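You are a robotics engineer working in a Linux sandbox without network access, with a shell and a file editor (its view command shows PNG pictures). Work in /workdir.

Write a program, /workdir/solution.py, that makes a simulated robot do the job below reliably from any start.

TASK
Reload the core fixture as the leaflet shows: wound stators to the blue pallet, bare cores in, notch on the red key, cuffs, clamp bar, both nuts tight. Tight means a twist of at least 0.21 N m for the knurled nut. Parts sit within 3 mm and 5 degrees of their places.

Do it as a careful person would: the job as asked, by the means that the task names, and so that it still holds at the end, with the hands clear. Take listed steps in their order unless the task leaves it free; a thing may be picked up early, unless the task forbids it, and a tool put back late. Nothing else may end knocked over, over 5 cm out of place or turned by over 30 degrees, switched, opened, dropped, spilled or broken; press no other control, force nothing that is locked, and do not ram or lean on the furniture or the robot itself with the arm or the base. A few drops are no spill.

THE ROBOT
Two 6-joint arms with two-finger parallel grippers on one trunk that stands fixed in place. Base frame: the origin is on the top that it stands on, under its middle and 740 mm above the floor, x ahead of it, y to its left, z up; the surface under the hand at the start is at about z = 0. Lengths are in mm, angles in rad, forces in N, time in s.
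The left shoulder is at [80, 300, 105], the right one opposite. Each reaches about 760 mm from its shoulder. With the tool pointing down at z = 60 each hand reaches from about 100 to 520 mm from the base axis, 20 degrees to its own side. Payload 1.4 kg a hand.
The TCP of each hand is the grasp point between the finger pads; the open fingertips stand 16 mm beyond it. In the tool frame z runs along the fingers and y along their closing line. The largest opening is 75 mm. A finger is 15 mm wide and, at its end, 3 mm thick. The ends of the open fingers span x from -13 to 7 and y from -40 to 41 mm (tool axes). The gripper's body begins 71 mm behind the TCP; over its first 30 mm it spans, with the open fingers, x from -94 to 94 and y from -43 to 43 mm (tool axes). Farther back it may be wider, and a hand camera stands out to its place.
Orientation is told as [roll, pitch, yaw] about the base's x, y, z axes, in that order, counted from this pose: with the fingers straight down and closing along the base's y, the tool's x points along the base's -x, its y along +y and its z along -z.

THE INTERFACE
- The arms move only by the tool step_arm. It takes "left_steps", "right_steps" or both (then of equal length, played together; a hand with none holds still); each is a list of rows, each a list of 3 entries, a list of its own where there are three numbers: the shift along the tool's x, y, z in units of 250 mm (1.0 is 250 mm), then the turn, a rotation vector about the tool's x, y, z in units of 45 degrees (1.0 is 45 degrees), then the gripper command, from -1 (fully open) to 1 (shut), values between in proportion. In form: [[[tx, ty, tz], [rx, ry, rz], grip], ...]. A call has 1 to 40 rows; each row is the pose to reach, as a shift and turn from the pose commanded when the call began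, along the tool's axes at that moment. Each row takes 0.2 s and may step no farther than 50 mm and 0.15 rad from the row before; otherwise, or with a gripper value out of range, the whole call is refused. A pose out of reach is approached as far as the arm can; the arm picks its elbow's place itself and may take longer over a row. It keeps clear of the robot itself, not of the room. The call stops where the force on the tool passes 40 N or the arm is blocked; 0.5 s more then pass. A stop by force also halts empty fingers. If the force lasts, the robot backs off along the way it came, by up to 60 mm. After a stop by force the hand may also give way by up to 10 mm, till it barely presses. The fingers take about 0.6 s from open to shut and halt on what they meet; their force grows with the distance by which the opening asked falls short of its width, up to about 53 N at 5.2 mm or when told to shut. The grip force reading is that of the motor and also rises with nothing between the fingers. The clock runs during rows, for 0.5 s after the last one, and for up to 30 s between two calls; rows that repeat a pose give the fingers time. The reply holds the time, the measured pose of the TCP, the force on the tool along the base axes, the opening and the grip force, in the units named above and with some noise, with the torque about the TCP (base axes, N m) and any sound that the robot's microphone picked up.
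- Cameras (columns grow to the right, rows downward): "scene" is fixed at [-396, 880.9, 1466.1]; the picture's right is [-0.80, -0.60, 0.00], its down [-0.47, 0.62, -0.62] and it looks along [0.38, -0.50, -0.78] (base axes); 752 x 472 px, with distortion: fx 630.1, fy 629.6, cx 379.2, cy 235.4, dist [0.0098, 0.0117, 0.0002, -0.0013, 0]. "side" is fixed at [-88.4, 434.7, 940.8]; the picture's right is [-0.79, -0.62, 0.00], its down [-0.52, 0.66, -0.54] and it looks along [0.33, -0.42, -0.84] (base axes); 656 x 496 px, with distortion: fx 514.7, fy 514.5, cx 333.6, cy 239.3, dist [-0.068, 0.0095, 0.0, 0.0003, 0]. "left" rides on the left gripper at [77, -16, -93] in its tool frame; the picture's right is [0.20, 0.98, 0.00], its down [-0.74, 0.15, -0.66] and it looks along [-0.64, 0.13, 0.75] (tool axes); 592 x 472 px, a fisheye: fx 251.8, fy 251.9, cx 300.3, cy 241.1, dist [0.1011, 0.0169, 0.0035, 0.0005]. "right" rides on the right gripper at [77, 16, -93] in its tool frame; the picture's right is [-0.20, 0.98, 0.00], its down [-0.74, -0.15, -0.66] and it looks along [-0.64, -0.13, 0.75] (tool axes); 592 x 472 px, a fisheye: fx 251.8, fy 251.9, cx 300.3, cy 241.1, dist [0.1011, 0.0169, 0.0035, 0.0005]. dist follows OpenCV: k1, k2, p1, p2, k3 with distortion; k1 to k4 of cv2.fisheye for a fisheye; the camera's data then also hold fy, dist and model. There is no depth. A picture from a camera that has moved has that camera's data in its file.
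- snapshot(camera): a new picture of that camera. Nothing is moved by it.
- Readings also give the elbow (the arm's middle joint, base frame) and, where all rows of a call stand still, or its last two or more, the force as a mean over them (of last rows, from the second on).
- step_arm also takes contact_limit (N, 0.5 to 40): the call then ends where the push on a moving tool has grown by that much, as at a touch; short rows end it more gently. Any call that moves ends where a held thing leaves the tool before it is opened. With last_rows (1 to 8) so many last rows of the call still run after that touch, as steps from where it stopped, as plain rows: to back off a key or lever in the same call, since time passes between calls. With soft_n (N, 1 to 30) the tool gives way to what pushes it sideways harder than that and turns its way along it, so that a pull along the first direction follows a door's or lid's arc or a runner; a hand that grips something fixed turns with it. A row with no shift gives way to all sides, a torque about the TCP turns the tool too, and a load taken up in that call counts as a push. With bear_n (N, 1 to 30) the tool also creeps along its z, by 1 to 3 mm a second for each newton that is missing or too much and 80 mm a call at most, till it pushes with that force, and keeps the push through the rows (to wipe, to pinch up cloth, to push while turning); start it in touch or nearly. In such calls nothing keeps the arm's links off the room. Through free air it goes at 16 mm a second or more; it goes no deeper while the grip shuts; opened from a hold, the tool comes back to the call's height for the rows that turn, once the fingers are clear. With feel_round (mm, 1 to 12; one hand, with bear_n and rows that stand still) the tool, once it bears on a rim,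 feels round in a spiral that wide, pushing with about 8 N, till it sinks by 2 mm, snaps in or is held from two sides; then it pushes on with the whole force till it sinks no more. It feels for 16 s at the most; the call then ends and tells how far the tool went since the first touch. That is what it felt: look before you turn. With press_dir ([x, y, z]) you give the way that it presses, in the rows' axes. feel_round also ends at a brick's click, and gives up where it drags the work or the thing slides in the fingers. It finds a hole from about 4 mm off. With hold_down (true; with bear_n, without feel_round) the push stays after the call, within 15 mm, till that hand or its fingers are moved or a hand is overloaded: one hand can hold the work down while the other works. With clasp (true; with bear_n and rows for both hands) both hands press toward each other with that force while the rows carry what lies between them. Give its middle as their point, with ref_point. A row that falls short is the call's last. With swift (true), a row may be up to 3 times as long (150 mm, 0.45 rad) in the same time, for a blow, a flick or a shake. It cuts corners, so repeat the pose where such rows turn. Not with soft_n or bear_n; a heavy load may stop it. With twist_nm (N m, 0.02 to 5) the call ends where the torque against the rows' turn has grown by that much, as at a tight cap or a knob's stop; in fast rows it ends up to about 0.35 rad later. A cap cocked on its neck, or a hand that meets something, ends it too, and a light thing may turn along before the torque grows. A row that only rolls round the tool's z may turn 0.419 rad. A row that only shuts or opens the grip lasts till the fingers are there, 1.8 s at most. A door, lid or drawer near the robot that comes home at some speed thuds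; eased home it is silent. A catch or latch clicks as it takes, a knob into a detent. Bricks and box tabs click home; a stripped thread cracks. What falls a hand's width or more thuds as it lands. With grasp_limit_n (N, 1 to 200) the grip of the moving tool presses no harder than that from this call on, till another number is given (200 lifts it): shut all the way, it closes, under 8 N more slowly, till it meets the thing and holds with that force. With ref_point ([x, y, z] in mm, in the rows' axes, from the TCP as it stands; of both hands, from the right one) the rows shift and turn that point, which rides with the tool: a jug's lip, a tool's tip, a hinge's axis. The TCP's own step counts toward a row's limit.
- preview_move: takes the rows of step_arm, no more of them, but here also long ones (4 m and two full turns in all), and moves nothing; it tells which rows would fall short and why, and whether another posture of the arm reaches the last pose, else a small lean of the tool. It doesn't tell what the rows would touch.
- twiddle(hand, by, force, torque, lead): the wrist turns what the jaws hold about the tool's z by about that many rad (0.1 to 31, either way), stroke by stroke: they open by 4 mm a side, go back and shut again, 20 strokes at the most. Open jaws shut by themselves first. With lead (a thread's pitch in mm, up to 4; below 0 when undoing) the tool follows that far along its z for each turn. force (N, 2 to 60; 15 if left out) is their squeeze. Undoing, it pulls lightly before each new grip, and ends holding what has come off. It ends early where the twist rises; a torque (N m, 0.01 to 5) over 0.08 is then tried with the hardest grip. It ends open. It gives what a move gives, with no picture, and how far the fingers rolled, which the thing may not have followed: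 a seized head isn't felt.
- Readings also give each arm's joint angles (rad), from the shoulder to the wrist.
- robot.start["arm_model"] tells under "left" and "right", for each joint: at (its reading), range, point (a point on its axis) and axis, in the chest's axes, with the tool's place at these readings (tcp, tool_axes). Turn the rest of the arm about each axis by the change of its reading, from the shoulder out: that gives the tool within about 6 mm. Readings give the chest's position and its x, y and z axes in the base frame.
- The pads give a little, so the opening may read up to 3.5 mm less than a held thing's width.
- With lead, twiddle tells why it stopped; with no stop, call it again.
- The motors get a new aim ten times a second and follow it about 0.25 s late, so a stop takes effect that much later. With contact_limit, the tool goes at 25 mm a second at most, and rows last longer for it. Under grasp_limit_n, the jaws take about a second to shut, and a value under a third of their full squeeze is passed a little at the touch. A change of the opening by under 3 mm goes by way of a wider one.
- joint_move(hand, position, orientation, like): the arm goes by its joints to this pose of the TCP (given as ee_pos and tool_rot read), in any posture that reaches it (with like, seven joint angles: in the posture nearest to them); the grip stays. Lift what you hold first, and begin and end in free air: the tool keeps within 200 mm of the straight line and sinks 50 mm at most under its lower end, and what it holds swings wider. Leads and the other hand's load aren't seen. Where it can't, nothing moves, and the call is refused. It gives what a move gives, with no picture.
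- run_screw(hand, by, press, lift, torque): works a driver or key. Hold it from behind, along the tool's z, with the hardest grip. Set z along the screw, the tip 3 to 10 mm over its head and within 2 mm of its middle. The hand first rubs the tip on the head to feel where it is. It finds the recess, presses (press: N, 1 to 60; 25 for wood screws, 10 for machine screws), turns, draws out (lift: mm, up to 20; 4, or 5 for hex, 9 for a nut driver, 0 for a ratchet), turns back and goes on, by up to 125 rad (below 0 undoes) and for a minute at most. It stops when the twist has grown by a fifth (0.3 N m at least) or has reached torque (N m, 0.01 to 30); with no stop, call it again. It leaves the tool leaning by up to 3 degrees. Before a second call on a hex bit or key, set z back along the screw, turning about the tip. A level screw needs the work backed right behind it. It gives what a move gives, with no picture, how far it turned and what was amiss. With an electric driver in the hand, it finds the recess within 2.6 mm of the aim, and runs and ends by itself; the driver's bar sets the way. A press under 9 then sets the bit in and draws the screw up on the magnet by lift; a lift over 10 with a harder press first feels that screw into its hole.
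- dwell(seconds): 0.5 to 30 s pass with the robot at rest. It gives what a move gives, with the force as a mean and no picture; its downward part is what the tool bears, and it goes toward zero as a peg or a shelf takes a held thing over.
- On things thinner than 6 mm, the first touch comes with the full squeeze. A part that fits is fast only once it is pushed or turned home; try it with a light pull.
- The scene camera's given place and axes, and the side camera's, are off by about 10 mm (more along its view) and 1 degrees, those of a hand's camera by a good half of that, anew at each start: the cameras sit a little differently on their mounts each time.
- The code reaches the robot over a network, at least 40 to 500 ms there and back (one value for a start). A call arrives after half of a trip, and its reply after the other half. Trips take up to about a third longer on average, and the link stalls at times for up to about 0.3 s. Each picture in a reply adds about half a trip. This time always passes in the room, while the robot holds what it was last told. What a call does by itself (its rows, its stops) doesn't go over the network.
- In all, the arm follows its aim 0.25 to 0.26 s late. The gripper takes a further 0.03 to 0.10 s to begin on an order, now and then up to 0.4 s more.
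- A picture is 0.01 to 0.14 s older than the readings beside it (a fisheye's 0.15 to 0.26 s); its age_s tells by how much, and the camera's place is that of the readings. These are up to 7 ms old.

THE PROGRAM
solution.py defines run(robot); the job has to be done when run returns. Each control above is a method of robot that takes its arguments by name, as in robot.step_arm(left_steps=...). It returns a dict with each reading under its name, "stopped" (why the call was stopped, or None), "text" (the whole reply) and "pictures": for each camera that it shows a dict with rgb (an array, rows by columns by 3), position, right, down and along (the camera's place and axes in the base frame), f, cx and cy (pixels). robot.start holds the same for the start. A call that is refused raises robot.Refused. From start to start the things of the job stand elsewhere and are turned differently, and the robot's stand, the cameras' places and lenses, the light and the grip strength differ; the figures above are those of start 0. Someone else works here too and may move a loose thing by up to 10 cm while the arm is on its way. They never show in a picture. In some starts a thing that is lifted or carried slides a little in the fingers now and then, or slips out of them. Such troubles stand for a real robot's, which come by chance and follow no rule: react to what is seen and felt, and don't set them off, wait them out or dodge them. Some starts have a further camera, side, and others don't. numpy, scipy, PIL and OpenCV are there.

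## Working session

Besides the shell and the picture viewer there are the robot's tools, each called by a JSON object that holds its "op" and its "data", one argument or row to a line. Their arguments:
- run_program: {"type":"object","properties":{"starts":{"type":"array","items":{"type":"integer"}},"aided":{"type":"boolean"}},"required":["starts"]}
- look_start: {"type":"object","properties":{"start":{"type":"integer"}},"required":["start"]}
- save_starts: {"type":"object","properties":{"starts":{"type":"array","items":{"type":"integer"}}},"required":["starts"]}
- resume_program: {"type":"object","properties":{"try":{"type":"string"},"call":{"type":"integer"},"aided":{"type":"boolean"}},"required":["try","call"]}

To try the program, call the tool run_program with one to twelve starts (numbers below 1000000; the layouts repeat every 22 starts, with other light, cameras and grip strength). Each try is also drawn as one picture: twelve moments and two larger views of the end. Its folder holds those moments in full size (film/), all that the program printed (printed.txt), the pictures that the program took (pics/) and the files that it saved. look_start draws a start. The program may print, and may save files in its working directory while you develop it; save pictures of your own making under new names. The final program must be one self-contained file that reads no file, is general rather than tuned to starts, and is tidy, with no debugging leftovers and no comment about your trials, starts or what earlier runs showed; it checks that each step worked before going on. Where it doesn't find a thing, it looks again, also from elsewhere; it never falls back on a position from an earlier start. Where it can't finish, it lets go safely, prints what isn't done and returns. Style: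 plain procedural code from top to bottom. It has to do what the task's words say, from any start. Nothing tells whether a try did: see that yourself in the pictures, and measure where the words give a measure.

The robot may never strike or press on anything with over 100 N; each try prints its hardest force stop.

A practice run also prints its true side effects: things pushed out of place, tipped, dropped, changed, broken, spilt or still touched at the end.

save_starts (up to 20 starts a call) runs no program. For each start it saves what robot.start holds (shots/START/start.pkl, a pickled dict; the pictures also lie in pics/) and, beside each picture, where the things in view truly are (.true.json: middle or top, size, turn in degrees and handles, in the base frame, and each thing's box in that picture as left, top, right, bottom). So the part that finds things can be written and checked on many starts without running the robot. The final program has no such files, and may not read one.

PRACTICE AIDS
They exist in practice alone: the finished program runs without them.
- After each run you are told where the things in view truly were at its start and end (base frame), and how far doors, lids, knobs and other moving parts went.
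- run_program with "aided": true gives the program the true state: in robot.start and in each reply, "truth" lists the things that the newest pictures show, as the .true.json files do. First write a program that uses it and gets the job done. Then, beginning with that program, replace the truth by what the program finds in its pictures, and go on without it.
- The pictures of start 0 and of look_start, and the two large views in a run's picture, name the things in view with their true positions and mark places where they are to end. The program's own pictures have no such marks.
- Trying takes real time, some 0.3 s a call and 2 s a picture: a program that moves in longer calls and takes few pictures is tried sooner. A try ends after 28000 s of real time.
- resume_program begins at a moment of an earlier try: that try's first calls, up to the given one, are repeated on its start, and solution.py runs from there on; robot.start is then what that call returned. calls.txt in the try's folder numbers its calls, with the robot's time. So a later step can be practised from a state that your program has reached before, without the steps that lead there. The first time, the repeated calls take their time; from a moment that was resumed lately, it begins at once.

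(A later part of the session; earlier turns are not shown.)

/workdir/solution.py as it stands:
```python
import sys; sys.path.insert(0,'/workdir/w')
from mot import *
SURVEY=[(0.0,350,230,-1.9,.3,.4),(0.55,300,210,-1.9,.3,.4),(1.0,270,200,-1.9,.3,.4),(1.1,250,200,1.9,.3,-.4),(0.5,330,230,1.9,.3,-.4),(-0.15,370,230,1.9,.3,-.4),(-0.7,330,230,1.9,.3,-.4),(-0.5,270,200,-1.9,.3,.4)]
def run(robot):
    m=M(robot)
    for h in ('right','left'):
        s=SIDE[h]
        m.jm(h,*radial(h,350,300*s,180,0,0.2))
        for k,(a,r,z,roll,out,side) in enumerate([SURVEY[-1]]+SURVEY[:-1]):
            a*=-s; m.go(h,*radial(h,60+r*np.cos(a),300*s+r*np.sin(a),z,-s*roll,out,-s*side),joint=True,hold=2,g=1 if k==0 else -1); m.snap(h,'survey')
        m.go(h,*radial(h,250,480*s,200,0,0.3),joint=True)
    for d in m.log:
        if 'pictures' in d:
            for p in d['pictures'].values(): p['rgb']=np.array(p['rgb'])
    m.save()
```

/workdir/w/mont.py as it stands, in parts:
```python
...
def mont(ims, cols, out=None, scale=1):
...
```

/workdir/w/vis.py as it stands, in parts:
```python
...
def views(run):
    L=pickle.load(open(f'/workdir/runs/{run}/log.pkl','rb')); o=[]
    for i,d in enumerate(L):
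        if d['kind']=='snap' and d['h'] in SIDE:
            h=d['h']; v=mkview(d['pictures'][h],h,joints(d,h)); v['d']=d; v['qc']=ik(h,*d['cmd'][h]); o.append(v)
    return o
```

{"op": "run_program", "data": {
  "starts": [112,115,117,118,124,125,126,129]
}}

```text
start 112: the program ran to its end; ended at 70 s after 36 calls; force stops 0; side effects: none; picture: runs/007_start112/film.png
truly, at the start (base frame, mm): small wound stator middle [356.0, -210.0, 25.0], turned 99.0 degrees; small bare core middle [161.0, -123.0, 13.0], turned -179.0 degrees; nylon cuff middle [374.0, 79.0, 9.0], turned 82.0 degrees; small wound stator middle [245.0, -38.0, 43.0], turned -90.0 degrees; small bare core middle [283.0, 159.0, 17.0], turned 56.0 degrees; nylon cuff middle [348.0, -75.0, 9.0], turned 56.0 degrees; small wound stator middle [178.0, 147.0, 32.0], turned 12.0 degrees; small bare core middle [441.0, 176.0, 13.0], turned -103.0 degrees; nylon cuff middle [573.0, -303.0, 9.0], turned -119.0 degrees; small wound stator middle [337.0, -2.0, 28.0], turned -169.0 degrees; small bare core middle [155.0, 354.0, 13.0], turned 120.0 degrees; nylon cuff middle [334.0, -156.0, 9.0], turned -91.0 degrees; clamp bar middle [427.0, -74.0, 16.0], turned -90.0 degrees; knurled nut middle [124.0, -205.0, 9.0], turned 74.0 degrees; knurled nut middle [459.0, -449.0, 9.0], turned 103.0 degrees; mandrel nut middle [390.0, 445.0, 12.0], turned -90.0 degrees
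truly, at the end (base frame, mm): small wound stator middle [356.0, -210.0, 25.0], turned 99.0 degrees; small bare core middle [161.0, -123.0, 13.0], turned -179.0 degrees; nylon cuff middle [374.0, 79.0, 9.0], turned 82.0 degrees; small wound stator middle [245.0, -38.0, 43.0], turned -90.0 degrees; small bare core middle [283.0, 159.0, 17.0], turned 56.0 degrees; nylon cuff middle [348.0, -75.0, 9.0], turned 56.0 degrees; small wound stator middle [178.0, 147.0, 32.0], turned 12.0 degrees; small bare core middle [441.0, 176.0, 13.0], turned -103.0 degrees; nylon cuff middle [573.0, -303.0, 9.0], turned -119.0 degrees; small wound stator middle [337.0, -2.0, 28.0], turned -169.0 degrees; small bare core middle [155.0, 354.0, 13.0], turned 120.0 degrees; nylon cuff middle [334.0, -156.0, 9.0], turned -91.0 degrees; clamp bar middle [427.0, -74.0, 16.0], turned -90.0 degrees; knurled nut middle [124.0, -205.0, 9.0], turned 74.0 degrees; knurled nut middle [459.0, -449.0, 9.0], turned 103.0 degrees; blue pole middle [239.0, 473.0, 25.0], turned 180.0 degrees

start 115: the program ran to its end; ended at 63 s after 36 calls; force stops 0; side effects: none; picture: runs/007_start115/film.png
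truly, at the start (base frame, mm): small wound stator middle [163.0, 426.0, 25.0], turned -95.0 degrees; small bare core middle [133.0, 184.0, 13.0], turned 175.0 degrees; nylon cuff middle [358.0, 98.0, 9.0], turned -91.0 degrees; small wound stator middle [319.0, 319.0, 29.0], turned -116.0 degrees; small bare core middle [425.0, 434.0, 13.0], turned 160.0 degrees; nylon cuff middle [74.0, -77.0, 9.0], turned -8.0 degrees; small wound stator middle [435.0, -196.0, 25.0], turned 118.0 degrees; small bare core middle [280.0, 466.0, 13.0], turned 161.0 degrees; nylon cuff middle [316.0, -29.0, 9.0], turned 124.0 degrees; small wound stator middle [315.0, 65.0, 34.0], turned 15.0 degrees; small bare core middle [437.0, 266.0, 13.0], turned -69.0 degrees; nylon cuff middle [343.0, -115.0, 9.0], turned -96.0 degrees; clamp bar middle [438.0, 26.0, 16.0], turned -86.0 degrees; knurled nut middle [371.0, -286.0, 9.0], turned -71.0 degrees; knurled nut middle [524.0, -251.0, 9.0], turned -98.0 degrees; grey core tray middle [288.0, 300.0, 7.0], turned -90.0 degrees
truly, at the end (base frame, mm): small wound stator middle [163.0, 426.0, 25.0], turned -95.0 degrees; small bare core middle [133.0, 184.0, 13.0], turned 175.0 degrees; nylon cuff middle [358.0, 98.0, 9.0], turned -91.0 degrees; small wound stator middle [319.0, 319.0, 29.0], turned -116.0 degrees; small bare core middle [425.0, 434.0, 13.0], turned 160.0 degrees; nylon cuff middle [74.0, -77.0, 9.0], turned -8.0 degrees; small wound stator middle [435.0, -196.0, 25.0], turned 118.0 degrees; small bare core middle [280.0, 466.0, 13.0], turned 161.0 degrees; nylon cuff middle [316.0, -29.0, 9.0], turned 124.0 degrees; small wound stator middle [315.0, 65.0, 34.0], turned 15.0 degrees; small bare core middle [437.0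, 266.0, 13.0], turned -69.0 degrees; nylon cuff middle [343.0, -115.0, 9.0], turned -96.0 degrees; clamp bar middle [438.0, 26.0, 16.0], turned -86.0 degrees; knurled nut middle [371.0, -286.0, 9.0], turned -71.0 degrees; knurled nut middle [524.0, -251.0, 9.0], turned -98.0 degrees; blue pole middle [239.0, 573.0, 25.0], turned 180.0 degrees

start 117: the program ran to its end; ended at 64 s after 36 calls; force stops 0; side effects: none; picture: runs/007_start117/film.png
truly, at the start (base frame, mm): small wound stator middle [274.0, 203.0, 25.0], turned 151.0 degrees; small bare core middle [92.0, -88.0, 13.0], turned -178.0 degrees; nylon cuff middle [334.0, -75.0, 9.0], turned -55.0 degrees; small wound stator middle [324.0, -206.0, 25.0], turned 15.0 degrees; small bare core middle [425.0, 50.0, 13.0], turned 97.0 degrees; nylon cuff middle [471.0, 164.0, 9.0], turned 112.0 degrees; small wound stator middle [444.0, -577.0, 28.0], turned -40.0 degrees; small bare core middle [229.0, 99.0, 17.0], turned 25.0 degrees; nylon cuff middle [350.0, -161.0, 13.0], turned -68.0 degrees; small wound stator middle [395.0, -112.0, 28.0], turned -140.0 degrees; small bare core middle [132.0, 131.0, 13.0], turned 155.0 degrees; nylon cuff middle [172.0, -370.0, 9.0], turned 69.0 degrees; clamp bar middle [456.0, -173.0, 16.0], turned -96.0 degrees; knurled nut middle [330.0, -325.0, 9.0], turned -86.0 degrees; knurled nut middle [434.0, -502.0, 9.0], turned -167.0 degrees; mandrel nut middle [390.0, 345.0, 12.0], turned -90.0 degrees
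truly, at the end (base frame, mm): small wound stator middle [274.0, 203.0, 25.0], turned 151.0 degrees; small bare core middle [92.0, -88.0, 13.0], turned -178.0 degrees; nylon cuff middle [334.0, -75.0, 9.0], turned -55.0 degrees; small wound stator middle [324.0, -206.0, 25.0], turned 15.0 degrees; small bare core middle [425.0, 50.0, 13.0], turned 97.0 degrees; nylon cuff middle [471.0, 164.0, 9.0], turned 112.0 degrees; small wound stator middle [444.0, -577.0, 28.0], turned -40.0 degrees; small bare core middle [229.0, 99.0, 17.0], turned 25.0 degrees; nylon cuff middle [350.0, -161.0, 13.0], turned -68.0 degrees; small wound stator middle [395.0, -112.0, 28.0], turned -140.0 degrees; small bare core middle [132.0, 131.0, 13.0], turned 155.0 degrees; nylon cuff middle [172.0, -370.0, 9.0], turned 69.0 degrees; clamp bar middle [456.0, -173.0, 16.0], turned -96.0 degrees; knurled nut middle [330.0, -325.0, 9.0], turned -86.0 degrees; knurled nut middle [434.0, -502.0, 9.0], turned -167.0 degrees; red pole middle [239.0, 497.0, 25.0], turned 180.0 degrees

start 118: the program ran to its end; ended at 72 s after 36 calls; force stops 0; side effects: none; picture: runs/007_start118/film.png
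truly, at the start (base frame, mm): small wound stator middle [160.0, 197.0, 25.0], turned -109.0 degrees; small bare core middle [435.0, 249.0, 13.0], turned 84.0 degrees; nylon cuff middle [335.0, 227.0, 9.0], turned -83.0 degrees; small wound stator middle [245.0, 162.0, 43.0], turned -90.0 degrees; small bare core middle [291.0, 344.0, 17.0], turned -121.0 degrees; nylon cuff middle [171.0, -13.0, 9.0], turned 110.0 degrees; small wound stator middle [323.0, 163.0, 34.0], turned 51.0 degrees; small bare core middle [189.0, 326.0, 13.0], turned -84.0 degrees; nylon cuff middle [377.0, 45.0, 9.0], turned -107.0 degrees; small wound stator middle [315.0, -44.0, 42.0], turned -28.0 degrees; small bare core middle [145.0, 459.0, 13.0], turned 47.0 degrees; nylon cuff middle [320.0, -44.0, 9.0], turned -79.0 degrees; clamp bar middle [475.0, 2.0, 16.0], turned -83.0 degrees; knurled nut middle [358.0, 155.0, 12.0], turned -82.0 degrees; knurled nut middle [432.0, -210.0, 9.0], turned -74.0 degrees; grey core tray middle [305.0, 396.0, 7.0], turned -87.0 degrees
truly, at the end (base frame, mm): small wound stator middle [160.0, 197.0, 25.0], turned -109.0 degrees; small bare core middle [435.0, 249.0, 13.0], turned 84.0 degrees; nylon cuff middle [335.0, 227.0, 9.0], turned -83.0 degrees; small wound stator middle [245.0, 162.0, 43.0], turned -90.0 degrees; small bare core middle [291.0, 344.0, 17.0], turned -121.0 degrees; nylon cuff middle [171.0, -13.0, 9.0], turned 110.0 degrees; small wound stator middle [323.0, 163.0, 34.0], turned 51.0 degrees; small bare core middle [189.0, 326.0, 13.0], turned -84.0 degrees; nylon cuff middle [377.0, 45.0, 9.0], turned -107.0 degrees; small wound stator middle [315.0, -44.0, 42.0], turned -28.0 degrees; small bare core middle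 [145.0, 459.0, 13.0], turned 47.0 degrees; nylon cuff middle [320.0, -44.0, 9.0], turned -79.0 degrees; clamp bar middle [475.0, 2.0, 16.0], turned -83.0 degrees; knurled nut middle [358.0, 155.0, 12.0], turned -82.0 degrees; knurled nut middle [432.0, -210.0, 9.0], turned -74.0 degrees; grey core tray middle [305.0, 396.0, 7.0], turned -87.0 degrees

start 124: the program ran to its end; ended at 58 s after 36 calls; force stops 0; side effects: none; picture: runs/007_start124/film.png
truly, at the start (base frame, mm): small wound stator middle [316.0, -145.0, 32.0], turned 75.0 degrees; small bare core middle [441.0, 26.0, 13.0], turned 114.0 degrees; nylon cuff middle [166.0, -183.0, 9.0], turned -82.0 degrees; small wound stator middle [145.0, 18.0, 25.0], turned 80.0 degrees; small bare core middle [339.0, 215.0, 13.0], turned 117.0 degrees; nylon cuff middle [320.0, -185.0, 13.0], turned -92.0 degrees; small wound stator middle [280.0, -370.0, 38.0], turned -147.0 degrees; small bare core middle [105.0, 114.0, 13.0], turned 74.0 degrees; nylon cuff middle [320.0, -68.0, 9.0], turned 49.0 degrees; small wound stator middle [486.0, -493.0, 33.0], turned 164.0 degrees; small bare core middle [244.0, 47.0, 17.0], turned 153.0 degrees; nylon cuff middle [170.0, -259.0, 9.0], turned -89.0 degrees; clamp bar middle [447.0, -209.0, 16.0], turned -92.0 degrees; knurled nut middle [347.0, -351.0, 9.0], turned -56.0 degrees; knurled nut middle [509.0, -461.0, 9.0], turned -112.0 degrees; mandrel nut middle [390.0, 345.0, 12.0], turned -90.0 degrees
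truly, at the end (base frame, mm): small wound stator middle [316.0, -145.0, 32.0], turned 75.0 degrees; small bare core middle [441.0, 26.0, 13.0], turned 114.0 degrees; nylon cuff middle [166.0, -183.0, 9.0], turned -82.0 degrees; small wound stator middle [145.0, 18.0, 25.0], turned 80.0 degrees; small bare core middle [339.0, 215.0, 13.0], turned 117.0 degrees; nylon cuff middle [320.0, -185.0, 13.0], turned -92.0 degrees; small wound stator middle [280.0, -370.0, 38.0], turned -147.0 degrees; small bare core middle [105.0, 114.0, 13.0], turned 74.0 degrees; nylon cuff middle [320.0, -68.0, 9.0], turned 49.0 degrees; small wound stator middle [486.0, -493.0, 33.0], turned 164.0 degrees; small bare core middle [244.0, 47.0, 17.0], turned 153.0 degrees; nylon cuff middle [170.0, -259.0, 9.0], turned -89.0 degrees; clamp bar middle [447.0, -209.0, 16.0], turned -92.0 degrees; knurled nut middle [347.0, -351.0, 9.0], turned -56.0 degrees; knurled nut middle [509.0, -461.0, 9.0], turned -112.0 degrees; red pole middle [239.0, 497.0, 25.0], turned 180.0 degrees

start 125: the program ran to its end; ended at 66 s after 36 calls; force stops 0; side effects: none; picture: runs/007_start125/film.png
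truly, at the start (base frame, mm): small wound stator middle [340.0, 81.0, 25.0], turned 2.0 degrees; small bare core middle [325.0, 289.0, 17.0], turned -67.0 degrees; nylon cuff middle [334.0, 190.0, 9.0], turned -96.0 degrees; small wound stator middle [382.0, -260.0, 33.0], turned 95.0 degrees; small bare core middle [331.0, 519.0, 13.0], turned -10.0 degrees; nylon cuff middle [359.0, 144.0, 9.0], turned 174.0 degrees; small wound stator middle [128.0, 159.0, 28.0], turned -149.0 degrees; small bare core middle [230.0, 390.0, 17.0], turned 171.0 degrees; nylon cuff middle [144.0, 82.0, 9.0], turned 155.0 degrees; small wound stator middle [320.0, -77.0, 31.0], turned 83.0 degrees; small bare core middle [492.0, 306.0, 13.0], turned -85.0 degrees; nylon cuff middle [361.0, -91.0, 13.0], turned -137.0 degrees; clamp bar middle [430.0, 70.0, 16.0], turned -90.0 degrees; knurled nut middle [485.0, 143.0, 9.0], turned 75.0 degrees; knurled nut middle [408.0, -235.0, 11.0], turned 175.0 degrees; grey core tray middle [283.0, 335.0, 7.0], turned -92.0 degrees
truly, at the end (base frame, mm): small wound stator middle [340.0, 81.0, 25.0], turned 2.0 degrees; small bare core middle [325.0, 289.0, 17.0], turned -67.0 degrees; nylon cuff middle [334.0, 190.0, 9.0], turned -96.0 degrees; small wound stator middle [382.0, -260.0, 33.0], turned 95.0 degrees; small bare core middle [331.0, 519.0, 13.0], turned -10.0 degrees; nylon cuff middle [359.0, 144.0, 9.0], turned 174.0 degrees; small wound stator middle [128.0, 159.0, 28.0], turned -149.0 degrees; small bare core middle [230.0, 390.0, 17.0], turned 171.0 degrees; nylon cuff middle [144.0, 82.0, 9.0], turned 155.0 degrees; small wound stator middle [320.0, -77.0, 31.0], turned 83.0 degrees; small bare core middle [492.0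, 306.0, 13.0], turned -85.0 degrees; nylon cuff middle [361.0, -91.0, 13.0], turned -137.0 degrees; clamp bar middle [430.0, 70.0, 16.0], turned -90.0 degrees; knurled nut middle [485.0, 143.0, 9.0], turned 75.0 degrees; knurled nut middle [408.0, -235.0, 11.0], turned 175.0 degrees; blue pole middle [239.0, 623.0, 25.0], turned 180.0 degrees

start 126: the program ran to its end; ended at 64 s after 36 calls; force stops 0; side effects: none; picture: runs/007_start126/film.png
truly, at the start (base frame, mm): small wound stator middle [165.0, 231.0, 25.0], turned 100.0 degrees; small bare core middle [292.0, 247.0, 17.0], turned -61.0 degrees; nylon cuff middle [472.0, 266.0, 9.0], turned -49.0 degrees; small wound stator middle [147.0, -77.0, 32.0], turned 20.0 degrees; small bare core middle [468.0, 364.0, 13.0], turned 4.0 degrees; nylon cuff middle [106.0, 140.0, 9.0], turned -21.0 degrees; small wound stator middle [357.0, -337.0, 42.0], turned 80.0 degrees; small bare core middle [103.0, 41.0, 13.0], turned 12.0 degrees; nylon cuff middle [329.0, -59.0, 9.0], turned 95.0 degrees; small wound stator middle [330.0, 95.0, 25.0], turned 93.0 degrees; small bare core middle [255.0, 468.0, 13.0], turned -162.0 degrees; nylon cuff middle [320.0, -141.0, 9.0], turned -37.0 degrees; clamp bar middle [430.0, 20.0, 16.0], turned -90.0 degrees; knurled nut middle [377.0, -345.0, 9.0], turned -172.0 degrees; knurled nut middle [181.0, -56.0, 9.0], turned -105.0 degrees; grey core tray middle [287.0, 300.0, 7.0], turned -90.0 degrees
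truly, at the end (base frame, mm): small wound stator middle [165.0, 231.0, 25.0], turned 100.0 degrees; small bare core middle [292.0, 247.0, 17.0], turned -61.0 degrees; nylon cuff middle [472.0, 266.0, 9.0], turned -49.0 degrees; small wound stator middle [147.0, -77.0, 32.0], turned 20.0 degrees; small bare core middle [468.0, 364.0, 13.0], turned 4.0 degrees; nylon cuff middle [106.0, 140.0, 9.0], turned -21.0 degrees; small wound stator middle [357.0, -337.0, 42.0], turned 80.0 degrees; small bare core middle [103.0, 41.0, 13.0], turned 12.0 degrees; nylon cuff middle [329.0, -59.0, 9.0], turned 95.0 degrees; small wound stator middle [330.0, 95.0, 25.0], turned 93.0 degrees; small bare core middle [255.0, 468.0, 13.0], turned -162.0 degrees; nylon cuff middle [320.0, -141.0, 9.0], turned -37.0 degrees; clamp bar middle [430.0, 20.0, 16.0], turned -90.0 degrees; knurled nut middle [377.0, -345.0, 9.0], turned -172.0 degrees; knurled nut middle [181.0, -56.0, 9.0], turned -105.0 degrees; blue pole middle [239.0, 573.0, 25.0], turned 180.0 degrees

start 129: the program ran to its end; ended at 63 s after 36 calls; force stops 0; side effects: none; picture: runs/007_start129/film.png
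truly, at the start (base frame, mm): small wound stator middle [310.0, 128.0, 30.0], turned 129.0 degrees; small bare core middle [98.0, 492.0, 13.0], turned 18.0 degrees; nylon cuff middle [144.0, 190.0, 9.0], turned 160.0 degrees; small wound stator middle [161.0, 94.0, 25.0], turned -78.0 degrees; small bare core middle [498.0, 435.0, 13.0], turned 26.0 degrees; nylon cuff middle [381.0, -87.0, 9.0], turned -92.0 degrees; small wound stator middle [446.0, -102.0, 25.0], turned -164.0 degrees; small bare core middle [177.0, 341.0, 13.0], turned 38.0 degrees; nylon cuff middle [342.0, 59.0, 9.0], turned -107.0 degrees; small wound stator middle [302.0, -46.0, 31.0], turned 138.0 degrees; small bare core middle [203.0, 572.0, 13.0], turned 92.0 degrees; nylon cuff middle [143.0, -8.0, 9.0], turned 58.0 degrees; clamp bar middle [454.0, 155.0, 16.0], turned -79.0 degrees; knurled nut middle [480.0, -219.0, 9.0], turned 14.0 degrees; knurled nut middle [376.0, -225.0, 9.0], turned 177.0 degrees; grey core tray middle [295.0, 390.0, 7.0], turned -91.0 degrees
truly, at the end (base frame, mm): small wound stator middle [310.0, 128.0, 30.0], turned 129.0 degrees; small bare core middle [98.0, 492.0, 13.0], turned 18.0 degrees; nylon cuff middle [144.0, 190.0, 9.0], turned 160.0 degrees; small wound stator middle [161.0, 94.0, 25.0], turned -78.0 degrees; small bare core middle [498.0, 435.0, 13.0], turned 26.0 degrees; nylon cuff middle [381.0, -87.0, 9.0], turned -92.0 degrees; small wound stator middle [446.0, -102.0, 25.0], turned -164.0 degrees; small bare core middle [177.0, 341.0, 13.0], turned 38.0 degrees; nylon cuff middle [342.0, 59.0, 9.0], turned -107.0 degrees; small wound stator middle [302.0, -46.0, 31.0], turned 138.0 degrees; small bare core middle [203.0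, 572.0, 13.0], turned 92.0 degrees; nylon cuff middle [143.0, -8.0, 9.0], turned 58.0 degrees; clamp bar middle [454.0, 155.0, 16.0], turned -79.0 degrees; knurled nut middle [480.0, -219.0, 9.0], turned 14.0 degrees; knurled nut middle [376.0, -225.0, 9.0], turned 177.0 degrees; grey core tray middle [295.0, 390.0, 7.0], turned -91.0 degrees
```

```bash
cd /workdir/w
python3 -c "
from vis import *; from mont import mont
V=views('007_start118')
mont([v['img'][:380,:,::-1] for v in V],4,'a.png',0.8)
"
```

```text
(no output)
```

View /workdir/w/a.png

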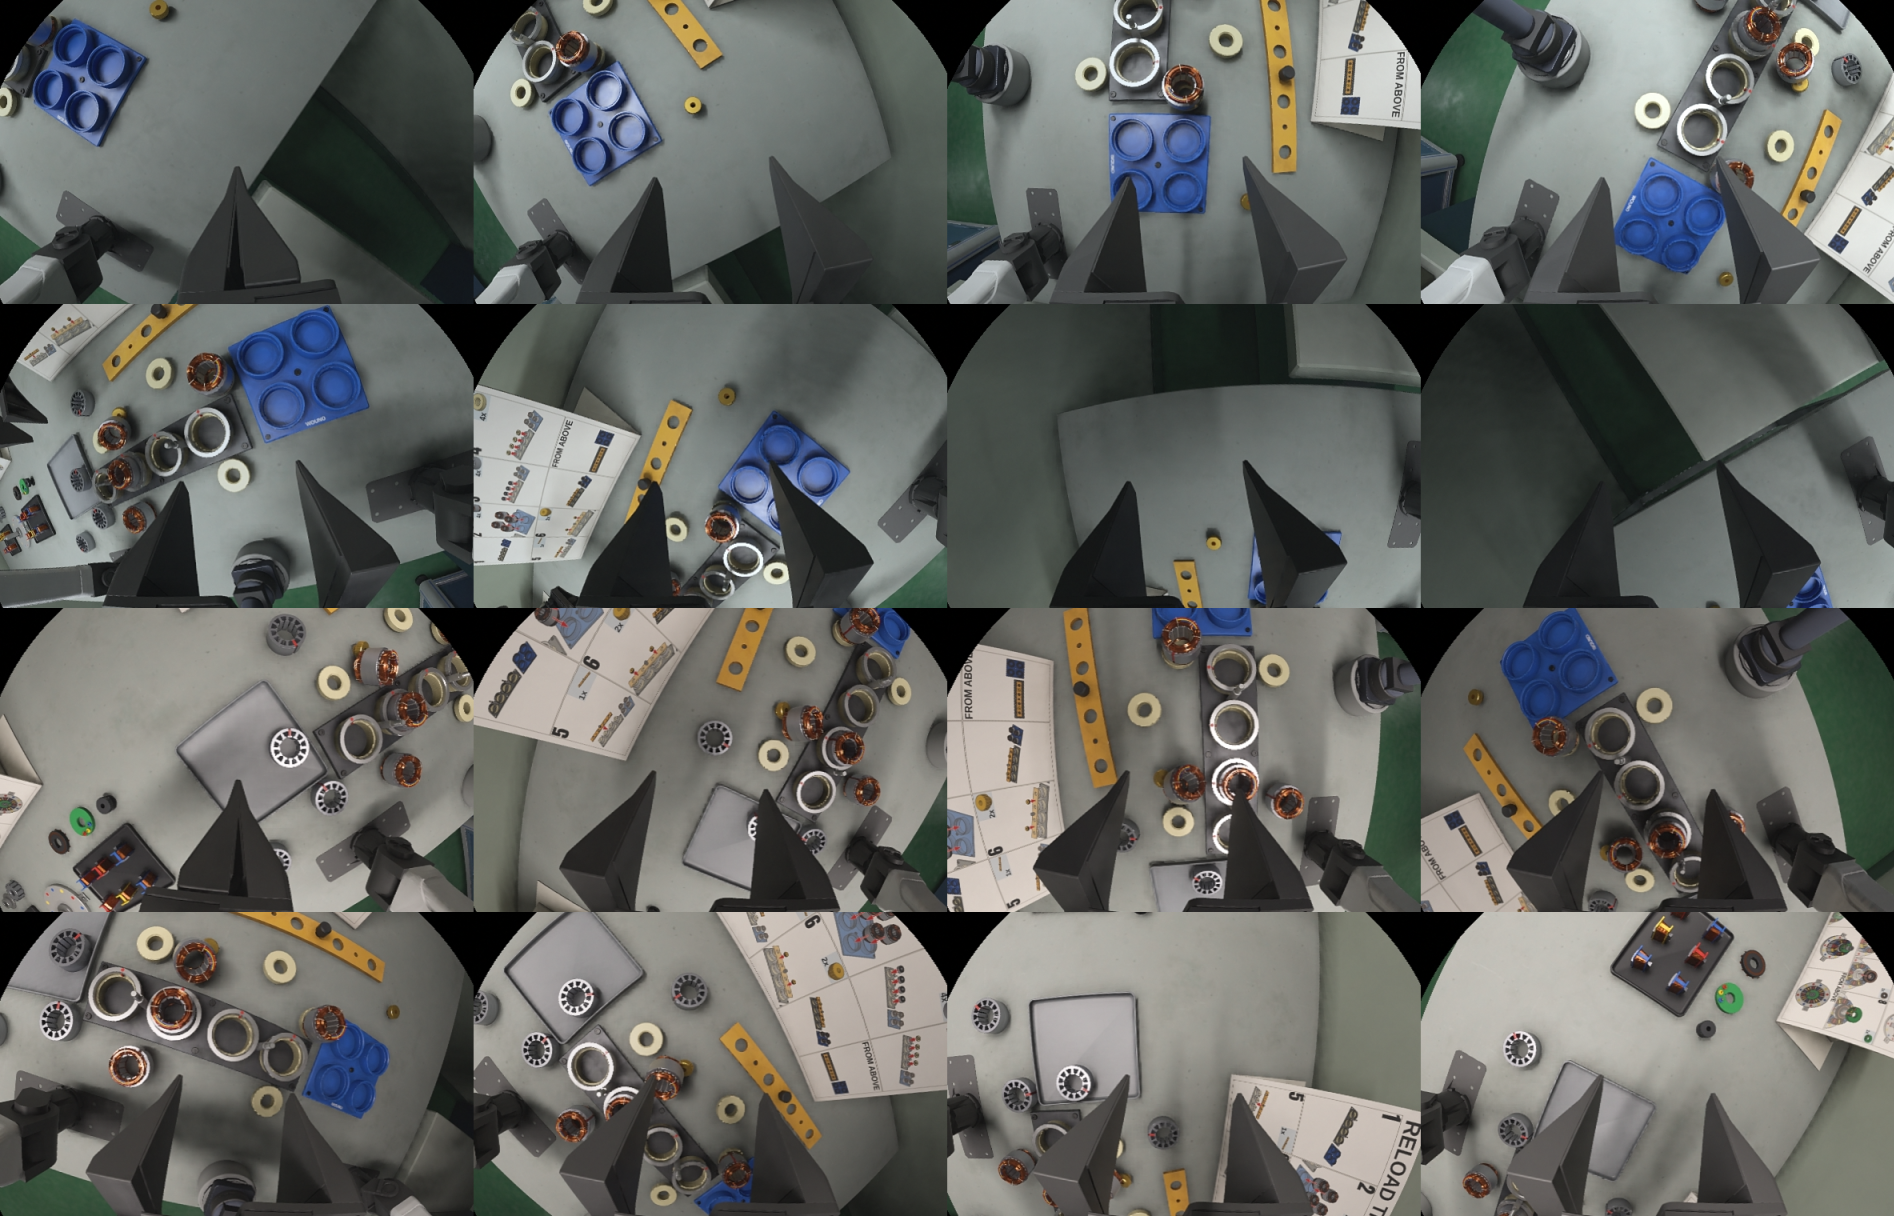

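```bash
cd /workdir; ls; ls w runs shots | head -120; cat solution.py
```

```text
pics
runs
shots
solution.py
start0
w
runs:
003_start0
004_start15
005_start0
005_start1
005_start12
006_start0
006_start2
006_start3
006_start4
007_start112
007_start115
007_start117
007_start118
007_start124
007_start125
007_start126
007_start129

shots:
0
1
10
11
12
13
14
15
16
17
18
19
2
20
21
22
23
24
25
3
4
44
45
5
6
7
8
9

w:
005_start0.poses
005_start1.poses
005_start12.poses
__pycache__
a.png
b.png
ba.py
ba0.pkl
ba2.py
ba3.py
cal0.pkl
cal0.py
cal1.py
cam.py
f0.py
f1.py
geo.py
k0.py
kin.py
mont.py
mot.py
scene0.png
scene1.png
scene2.png
scene3.png
side0.png
side1.png
side2.png
side3.png
surv.py
truth.py
vis.py
import sys; sys.path.insert(0,'/workdir/w')
from mot import *
SURVEY=[(0.0,350,230,-1.9,.3,.4),(0.55,300,210,-1.9,.3,.4),(1.0,270,200,-1.9,.3,.4),(1.1,250,200,1.9,.3,-.4),(0.5,330,230,1.9,.3,-.4),(-0.15,370,230,1.9,.3,-.4),(-0.7,330,230,1.9,.3,-.4),(-0.5,270,200,-1.9,.3,.4)]
def run(robot):
    m=M(robot)
    for h in ('right','left'):
        s=SIDE[h]
        m.jm(h,*radial(h,350,300*s,180,0,0.2))
        for k,(a,r,z,roll,out,side) in enumerate([SURVEY[-1]]+SURVEY[:-1]):
            a*=-s; m.go(h,*radial(h,60+r*np.cos(a),300*s+r*np.sin(a),z,-s*roll,out,-s*side),joint=True,hold=2,g=1 if k==0 else -1); m.snap(h,'survey')
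        m.go(h,*radial(h,250,480*s,200,0,0.3),joint=True)
    for d in m.log:
        if 'pictures' in d:
            for p in d['pictures'].values(): p['rgb']=np.array(p['rgb'])
    m.save()
```

```bash
cd /workdir/w; cat kin.py mot.py vis.py truth.py
```

```text
import numpy as np
from scipy.spatial.transform import Rotation as Rot
R0=np.diag([-1.,1,-1])
SIDE={'left':1.,'right':-1.}
LO=np.array([-2.58,-1.535,0.035,-1.535,0.035,-2.059]); HI=np.array([3.019,2.059,3.054,1.535,3.106,2.059])
WRIST=np.array([-44.,0,-166.3])
def rx(a): c,s=np.cos(a),np.sin(a); return np.array([[1,0,0],[0,c,-s],[0,s,c]])
def ry(a): c,s=np.cos(a),np.sin(a); return np.array([[c,0,s],[0,1,0],[-s,0,c]])
def rz(a): c,s=np.cos(a),np.sin(a); return np.array([[c,-s,0],[s,c,0],[0,0,1]])
def rmat(rpy): return Rot.from_euler('xyz',rpy).as_matrix()@R0
def rpy(R): return Rot.from_matrix(R@R0).as_euler('xyz')
def rvec(R): return Rot.from_matrix(R).as_rotvec()
def rexp(v): return Rot.from_rotvec(v).as_matrix()
def fk(h,q,full=False):
    s=SIDE[h]; A=rz(-s*q[0]); o=np.array([60,300*s,105.])
    p2=o+A@[20,0,0]; A2=A@ry(q[1]); p3=p2+A2@[0,0,264]
    A3=A2@ry(q[2]-np.pi/2); p4=p3+A3@[245,0,60]
    A4=A3@ry(q[3]-np.pi/2); w=p4+A4@[0,0,-74]
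    A5=A4@rx(s*(q[4]-np.pi/2)); R=A5@rz(s*q[5])@R0
    p=w-R@WRIST
    if full: return p,R,np.array([o,p2,p3,p4,w,w]),np.array([[0,0,-s],A[:,1],A[:,1],A[:,1],s*A4[:,0],s*A5[:,2]])
    return p,R
def ik(h,p,R):
    s=SIDE[h]; w=p+R@WRIST-[60,300*s,105.]
    a=np.arctan2(w[1],w[0]); M=rz(-a)@R@R0
    a4=np.arctan2(M[0,2],M[2,2]); b=-np.arcsin(np.clip(M[1,2],-1,1)); c=np.arctan2(M[1,0],M[1,1])
    r=np.hypot(w[0],w[1])-20+74*np.sin(a4); z=w[2]+74*np.cos(a4)
    L1,L2=264.,np.hypot(245,60); D=np.hypot(r,z)
    if D>L1+L2-0.5 or D<30: return None
    q2=np.arctan2(r,z)-np.arccos((L1*L1+D*D-L2*L2)/(2*L1*D))
    q3=np.arccos((D*D-L1*L1-L2*L2)/(2*L1*L2))+np.arctan2(60,245)
    return np.array([-s*a,q2,q3,a4+np.pi-q2-q3,np.pi/2+s*b,s*c])
def ok(q,m=0.03): return q is not None and (q>LO+m).all() and (q<HI-m).all()
def joints(r,h): return np.delete(np.array(r[h+'_joint angles']),2)
import numpy as np, pickle, time
from kin import *
np.set_printoptions(precision=3,suppress=True,linewidth=170)
class M:
    def __init__(s,robot):
        s.robot=robot; s.r=robot.start; s.log=[]; s.g={'left':-1.,'right':-1.}
        s.cmd={h:(np.array(robot.start[h+'_ee_pos']),rmat(robot.start[h+'_tool_rot'])) for h in SIDE}
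        s.n=0
    def meas(s,h): return np.array(s.r[h+'_ee_pos']),rmat(s.r[h+'_tool_rot'])
    def rec(s,kind,h,r,**k):
        s.r=r; d={a:b for a,b in r.items() if a not in('pictures',)}
        d.update(kind=kind,h=h,cmd=dict(s.cmd),**k)
        if r.get('pictures'): d['pictures']=r['pictures']
        s.log.append(d)
    def save(s): pickle.dump(s.log,open('log.pkl','wb'))
    def jm(s,h,p,R):
        r=s.robot.joint_move(hand=h,position=list(map(float,p)),orientation=list(map(float,rpy(R))))
        s.cmd[h]=(np.array(p,float),R); s.rec('jm',h,r); return r
    def go(s,h,p,R,g=None,hold=1,step=40,joint=False,**kw):
        if g is not None: s.g[h]=g
        p0,Ra=s.cmd[h]; p=np.array(p,float)
        if joint:
            qa,qb=ik(h,p0,Ra),ik(h,p,R); assert ok(qb,0.0),(h,p,qb)
            n=1
            while True:
                P=[fk(h,qa+(qb-qa)*k/n) for k in range(n+1)]
                if all(np.linalg.norm(a[0]-b[0])<step and np.linalg.norm(rvec(a[1].T@b[1]))<0.145 for a,b in zip(P,P[1:])): break
                n+=1
            P=P[1:]
        else:
            rv=rvec(Ra.T@R); n=int(max(1,np.ceil(np.linalg.norm(p-p0)/step),np.ceil(np.linalg.norm(rv)/0.14)))
            P=[(p0+(p-p0)*k/n,Ra@rexp(rv*k/n)) for k in range(1,n+1)]
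        P+=[P[-1]]*hold
        while P:
            p0,Ra=s.cmd[h]; Q,P=P[:40],P[40:]
            rows=[[list(map(float,Ra.T@(a-p0)/250)),list(map(float,rvec(Ra.T@B)/(np.pi/4))),float(s.g[h])] for a,B in Q]
            r=s.robot.step_arm(**{h+'_steps':rows},**kw)
            s.cmd[h]=Q[-1]
            short=[l for l in r['text'].split('\n') if 'reach' in l]
            s.rec('go',h,r)
            if r['stopped'] or short:
                print('STOP',r['stopped'],short); s.cmd[h]=s.meas(h); break
        return r
    def snap(s,c,tag=''):
        r=s.robot.snapshot(camera=c)
        d={a:b for a,b in s.r.items() if a!='pictures'}; d.update(r); s.rec('snap',c,d,tag=tag); return r['pictures'][c]
def radial(h,x,y,z,roll=0,out=0,side=0):
    a=np.arctan2(y-300*SIDE[h],x-60)
    return np.array([x,y,z],float), rz(a)@ry(-out)@rx(side)@rz(roll)@R0
import numpy as np, cv2, pickle
from kin import *
cv2.setNumThreads(1)
np.set_printoptions(precision=2,suppress=True,linewidth=170)
def mount(h):
    s=SIDE[h]; al=np.array([-0.6427,0.1333*s,0.7544]); ri=np.array([0.2032*s,0.9791,0.])
    al/=np.linalg.norm(al); ri-=al*(al@ri); ri/=np.linalg.norm(ri)
    return np.array([77.4,-16.*s,-94.]),np.stack([ri,np.cross(al,ri),al],1)
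def mkview(pic,h,q):
    p,R=fk(h,q); mt,mR=mount(h)
    img=pic['rgb']; f=cv2.GaussianBlur(img.astype(np.float32),(0,0),0.7)
    gx=cv2.Sobel(f,cv2.CV_32F,1,0,ksize=3,scale=1/8); gy=cv2.Sobel(f,cv2.CV_32F,0,1,ksize=3,scale=1/8)
    J=np.dstack([(gx*gx).mean(2),(gx*gy).mean(2),(gy*gy).mean(2)])
    H,W=img.shape[:2]; yy,xx=np.mgrid[:H,:W]
    valid=np.hypot(xx-pic['cx'],yy-pic['cy'])<298
    valid[:2]=valid[-2:]=False; valid[:,:2]=valid[:,-2:]=False
    poly={'right':[(224,212),(240,240),(250,345),(392,360),(360,190),(372,185),(500,312),(470,400),(400,472),(170,472),(118,365),(135,325)],
          'left':[(231,194),(240,200),(215,355),(342,345),(350,235),(362,218),(450,335),(450,370),(400,472),(170,472),(118,315),(140,280)]}[h]
    m=np.zeros((H,W),np.uint8); cv2.fillPoly(m,[np.array(poly)],1); m=cv2.dilate(m,np.ones((15,15),np.uint8)); valid&=m==0
    return dict(img=img,J=J,valid=valid.astype(np.uint8),t=p+R@mt,R=R@mR,f=np.array([pic['f'],pic['fy']]),c=np.array([pic['cx'],pic['cy']]),k=pic['dist'],h=h,q=q)
def project(v,P,t=None,R=None):
    q=(P-(v['t'] if t is None else t))@(v['R'] if R is None else R)
    r=np.hypot(q[...,0],q[...,1])+1e-9; a=np.arctan2(r,q[...,2]); b=a*a; k=v['k']
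    s=a*(1+b*(k[0]+b*(k[1]+b*(k[2]+b*k[3]))))/r
    return q[...,:2]*s[...,None]*v['f']+v['c']
def sample(im,uv,interp=cv2.INTER_LINEAR):
    sh=uv.shape[:-1]; m=uv.reshape(-1,2).astype(np.float32); n=len(m)
    m=np.concatenate([m,np.zeros((-n%512,2),np.float32)]).reshape(-1,512,2)
    o=cv2.remap(im,m,None,interp)
    return o.reshape((-1,)+im.shape[2:])[:n].reshape(sh+im.shape[2:])
def hidden(P,eye,tubes,eps=0.4):
    hid=np.zeros(len(P),bool)
    for c,a,z0,z1,ri,ro in tubes:
        o=P-c; d=eye-P; oz=o@a; dz=d@a; dz=np.where(abs(dz)<1e-6,1e-6,dz)
        ta,tb=(z0+eps-oz)/dz,(z1-eps-oz)/dz
        lo=np.clip(np.minimum(ta,tb),0,1); hi=np.clip(np.maximum(ta,tb),0,1)
        A=(d*d).sum(1)-dz*dz+1e-9; B=(o*d).sum(1)-oz*dz; C=(o*o).sum(1)-oz*oz
        f=lambda t:C+t*(2*B+A*t)
        hid|=(hi>lo)&(f(np.clip(-B/A,lo,hi))<(ro-eps)**2)&((np.maximum(f(lo),f(hi))>(ri+eps)**2)|(ri==0))
    return hid
def circle(c,r,n=48):
    a=np.arange(n)*2*np.pi/n
    return np.array(c)+r*np.stack([np.cos(a),np.sin(a),0*a],1),np.stack([-np.sin(a),np.cos(a),0*a],1)
def line(a,b,n):
    a,b=np.array(a,float),np.array(b,float); t=(np.arange(n)+.5)[:,None]/n
    return a+(b-a)*t,np.tile((b-a)/np.linalg.norm(b-a),(n,1))
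def normals(v,P,T):
    u=project(v,P); d=project(v,P+0.2*T)-u; n=np.stack([-d[...,1],d[...,0]],-1); return u,n/(np.linalg.norm(n,axis=-1,keepdims=True)+1e-9)
def strength(v,u,n):
    J=sample(v['J'],u); a,b=n[...,0],n[...,1]
    along=np.sqrt(np.maximum(J[...,0]*a*a+2*J[...,1]*a*b+J[...,2]*b*b,0)); across=np.sqrt(np.maximum(J[...,0]+J[...,2]-along**2,0))
    return np.maximum(along-1.5*across,0)
def search(v,P,T,sig):
    u,n=normals(v,P,T); k=int(np.ceil(sig*2.5/0.5)); o=np.arange(-k-1,k+2)*0.5
    S=strength(v,u[:,None]+o[None,:,None]*n[:,None],n[:,None])
    pk=(S[:,1:-1]>=S[:,:-2])&(S[:,1:-1]>S[:,2:]); s=S[:,1:-1]
    sc=pk*s/(s+5)*np.exp(-0.5*(o[1:-1]/sig)**2); j=sc.argmax(1); i=np.arange(len(P))
    a,b,c=S[i,j],S[i,j+1],S[i,j+2]; off=o[j+1]+0.25*(a-c)/np.minimum(a-2*b+c,-1e-6)
    w=np.where(sc[i,j]>0,b*b/(b*b+16),0)*sample(v['valid'],u,cv2.INTER_NEAREST)
    off=np.where(w>0,off,0)
    return u,n,off,w
def draw(v,Ps,s=2,col=(0,255,0),im=None):
    if im is None: im=cv2.resize(v['img'][...,::-1],None,fx=s,fy=s,interpolation=cv2.INTER_CUBIC)
    for x,y in project(v,Ps): cv2.circle(im,(int(((x+.5)*s-.5)*16),int(((y+.5)*s-.5)*16)),14,col,-1,cv2.LINE_AA,4)
    return im
def views(run):
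    L=pickle.load(open(f'/workdir/runs/{run}/log.pkl','rb')); o=[]
    for i,d in enumerate(L):
        if d['kind']=='snap' and d['h'] in SIDE:
            h=d['h']; v=mkview(d['pictures'][h],h,joints(d,h)); v['d']=d; v['qc']=ik(h,*d['cmd'][h]); o.append(v)
    return o
import json,glob
def truth(s):
    T={}
    for f in glob.glob(f'/workdir/shots/{s}/pics/*.true.json'):
        for t in json.load(open(f))['things']:
            T[(t['name'],tuple(t['centre']))]=t
    return [T[k] for k in sorted(T)]
```

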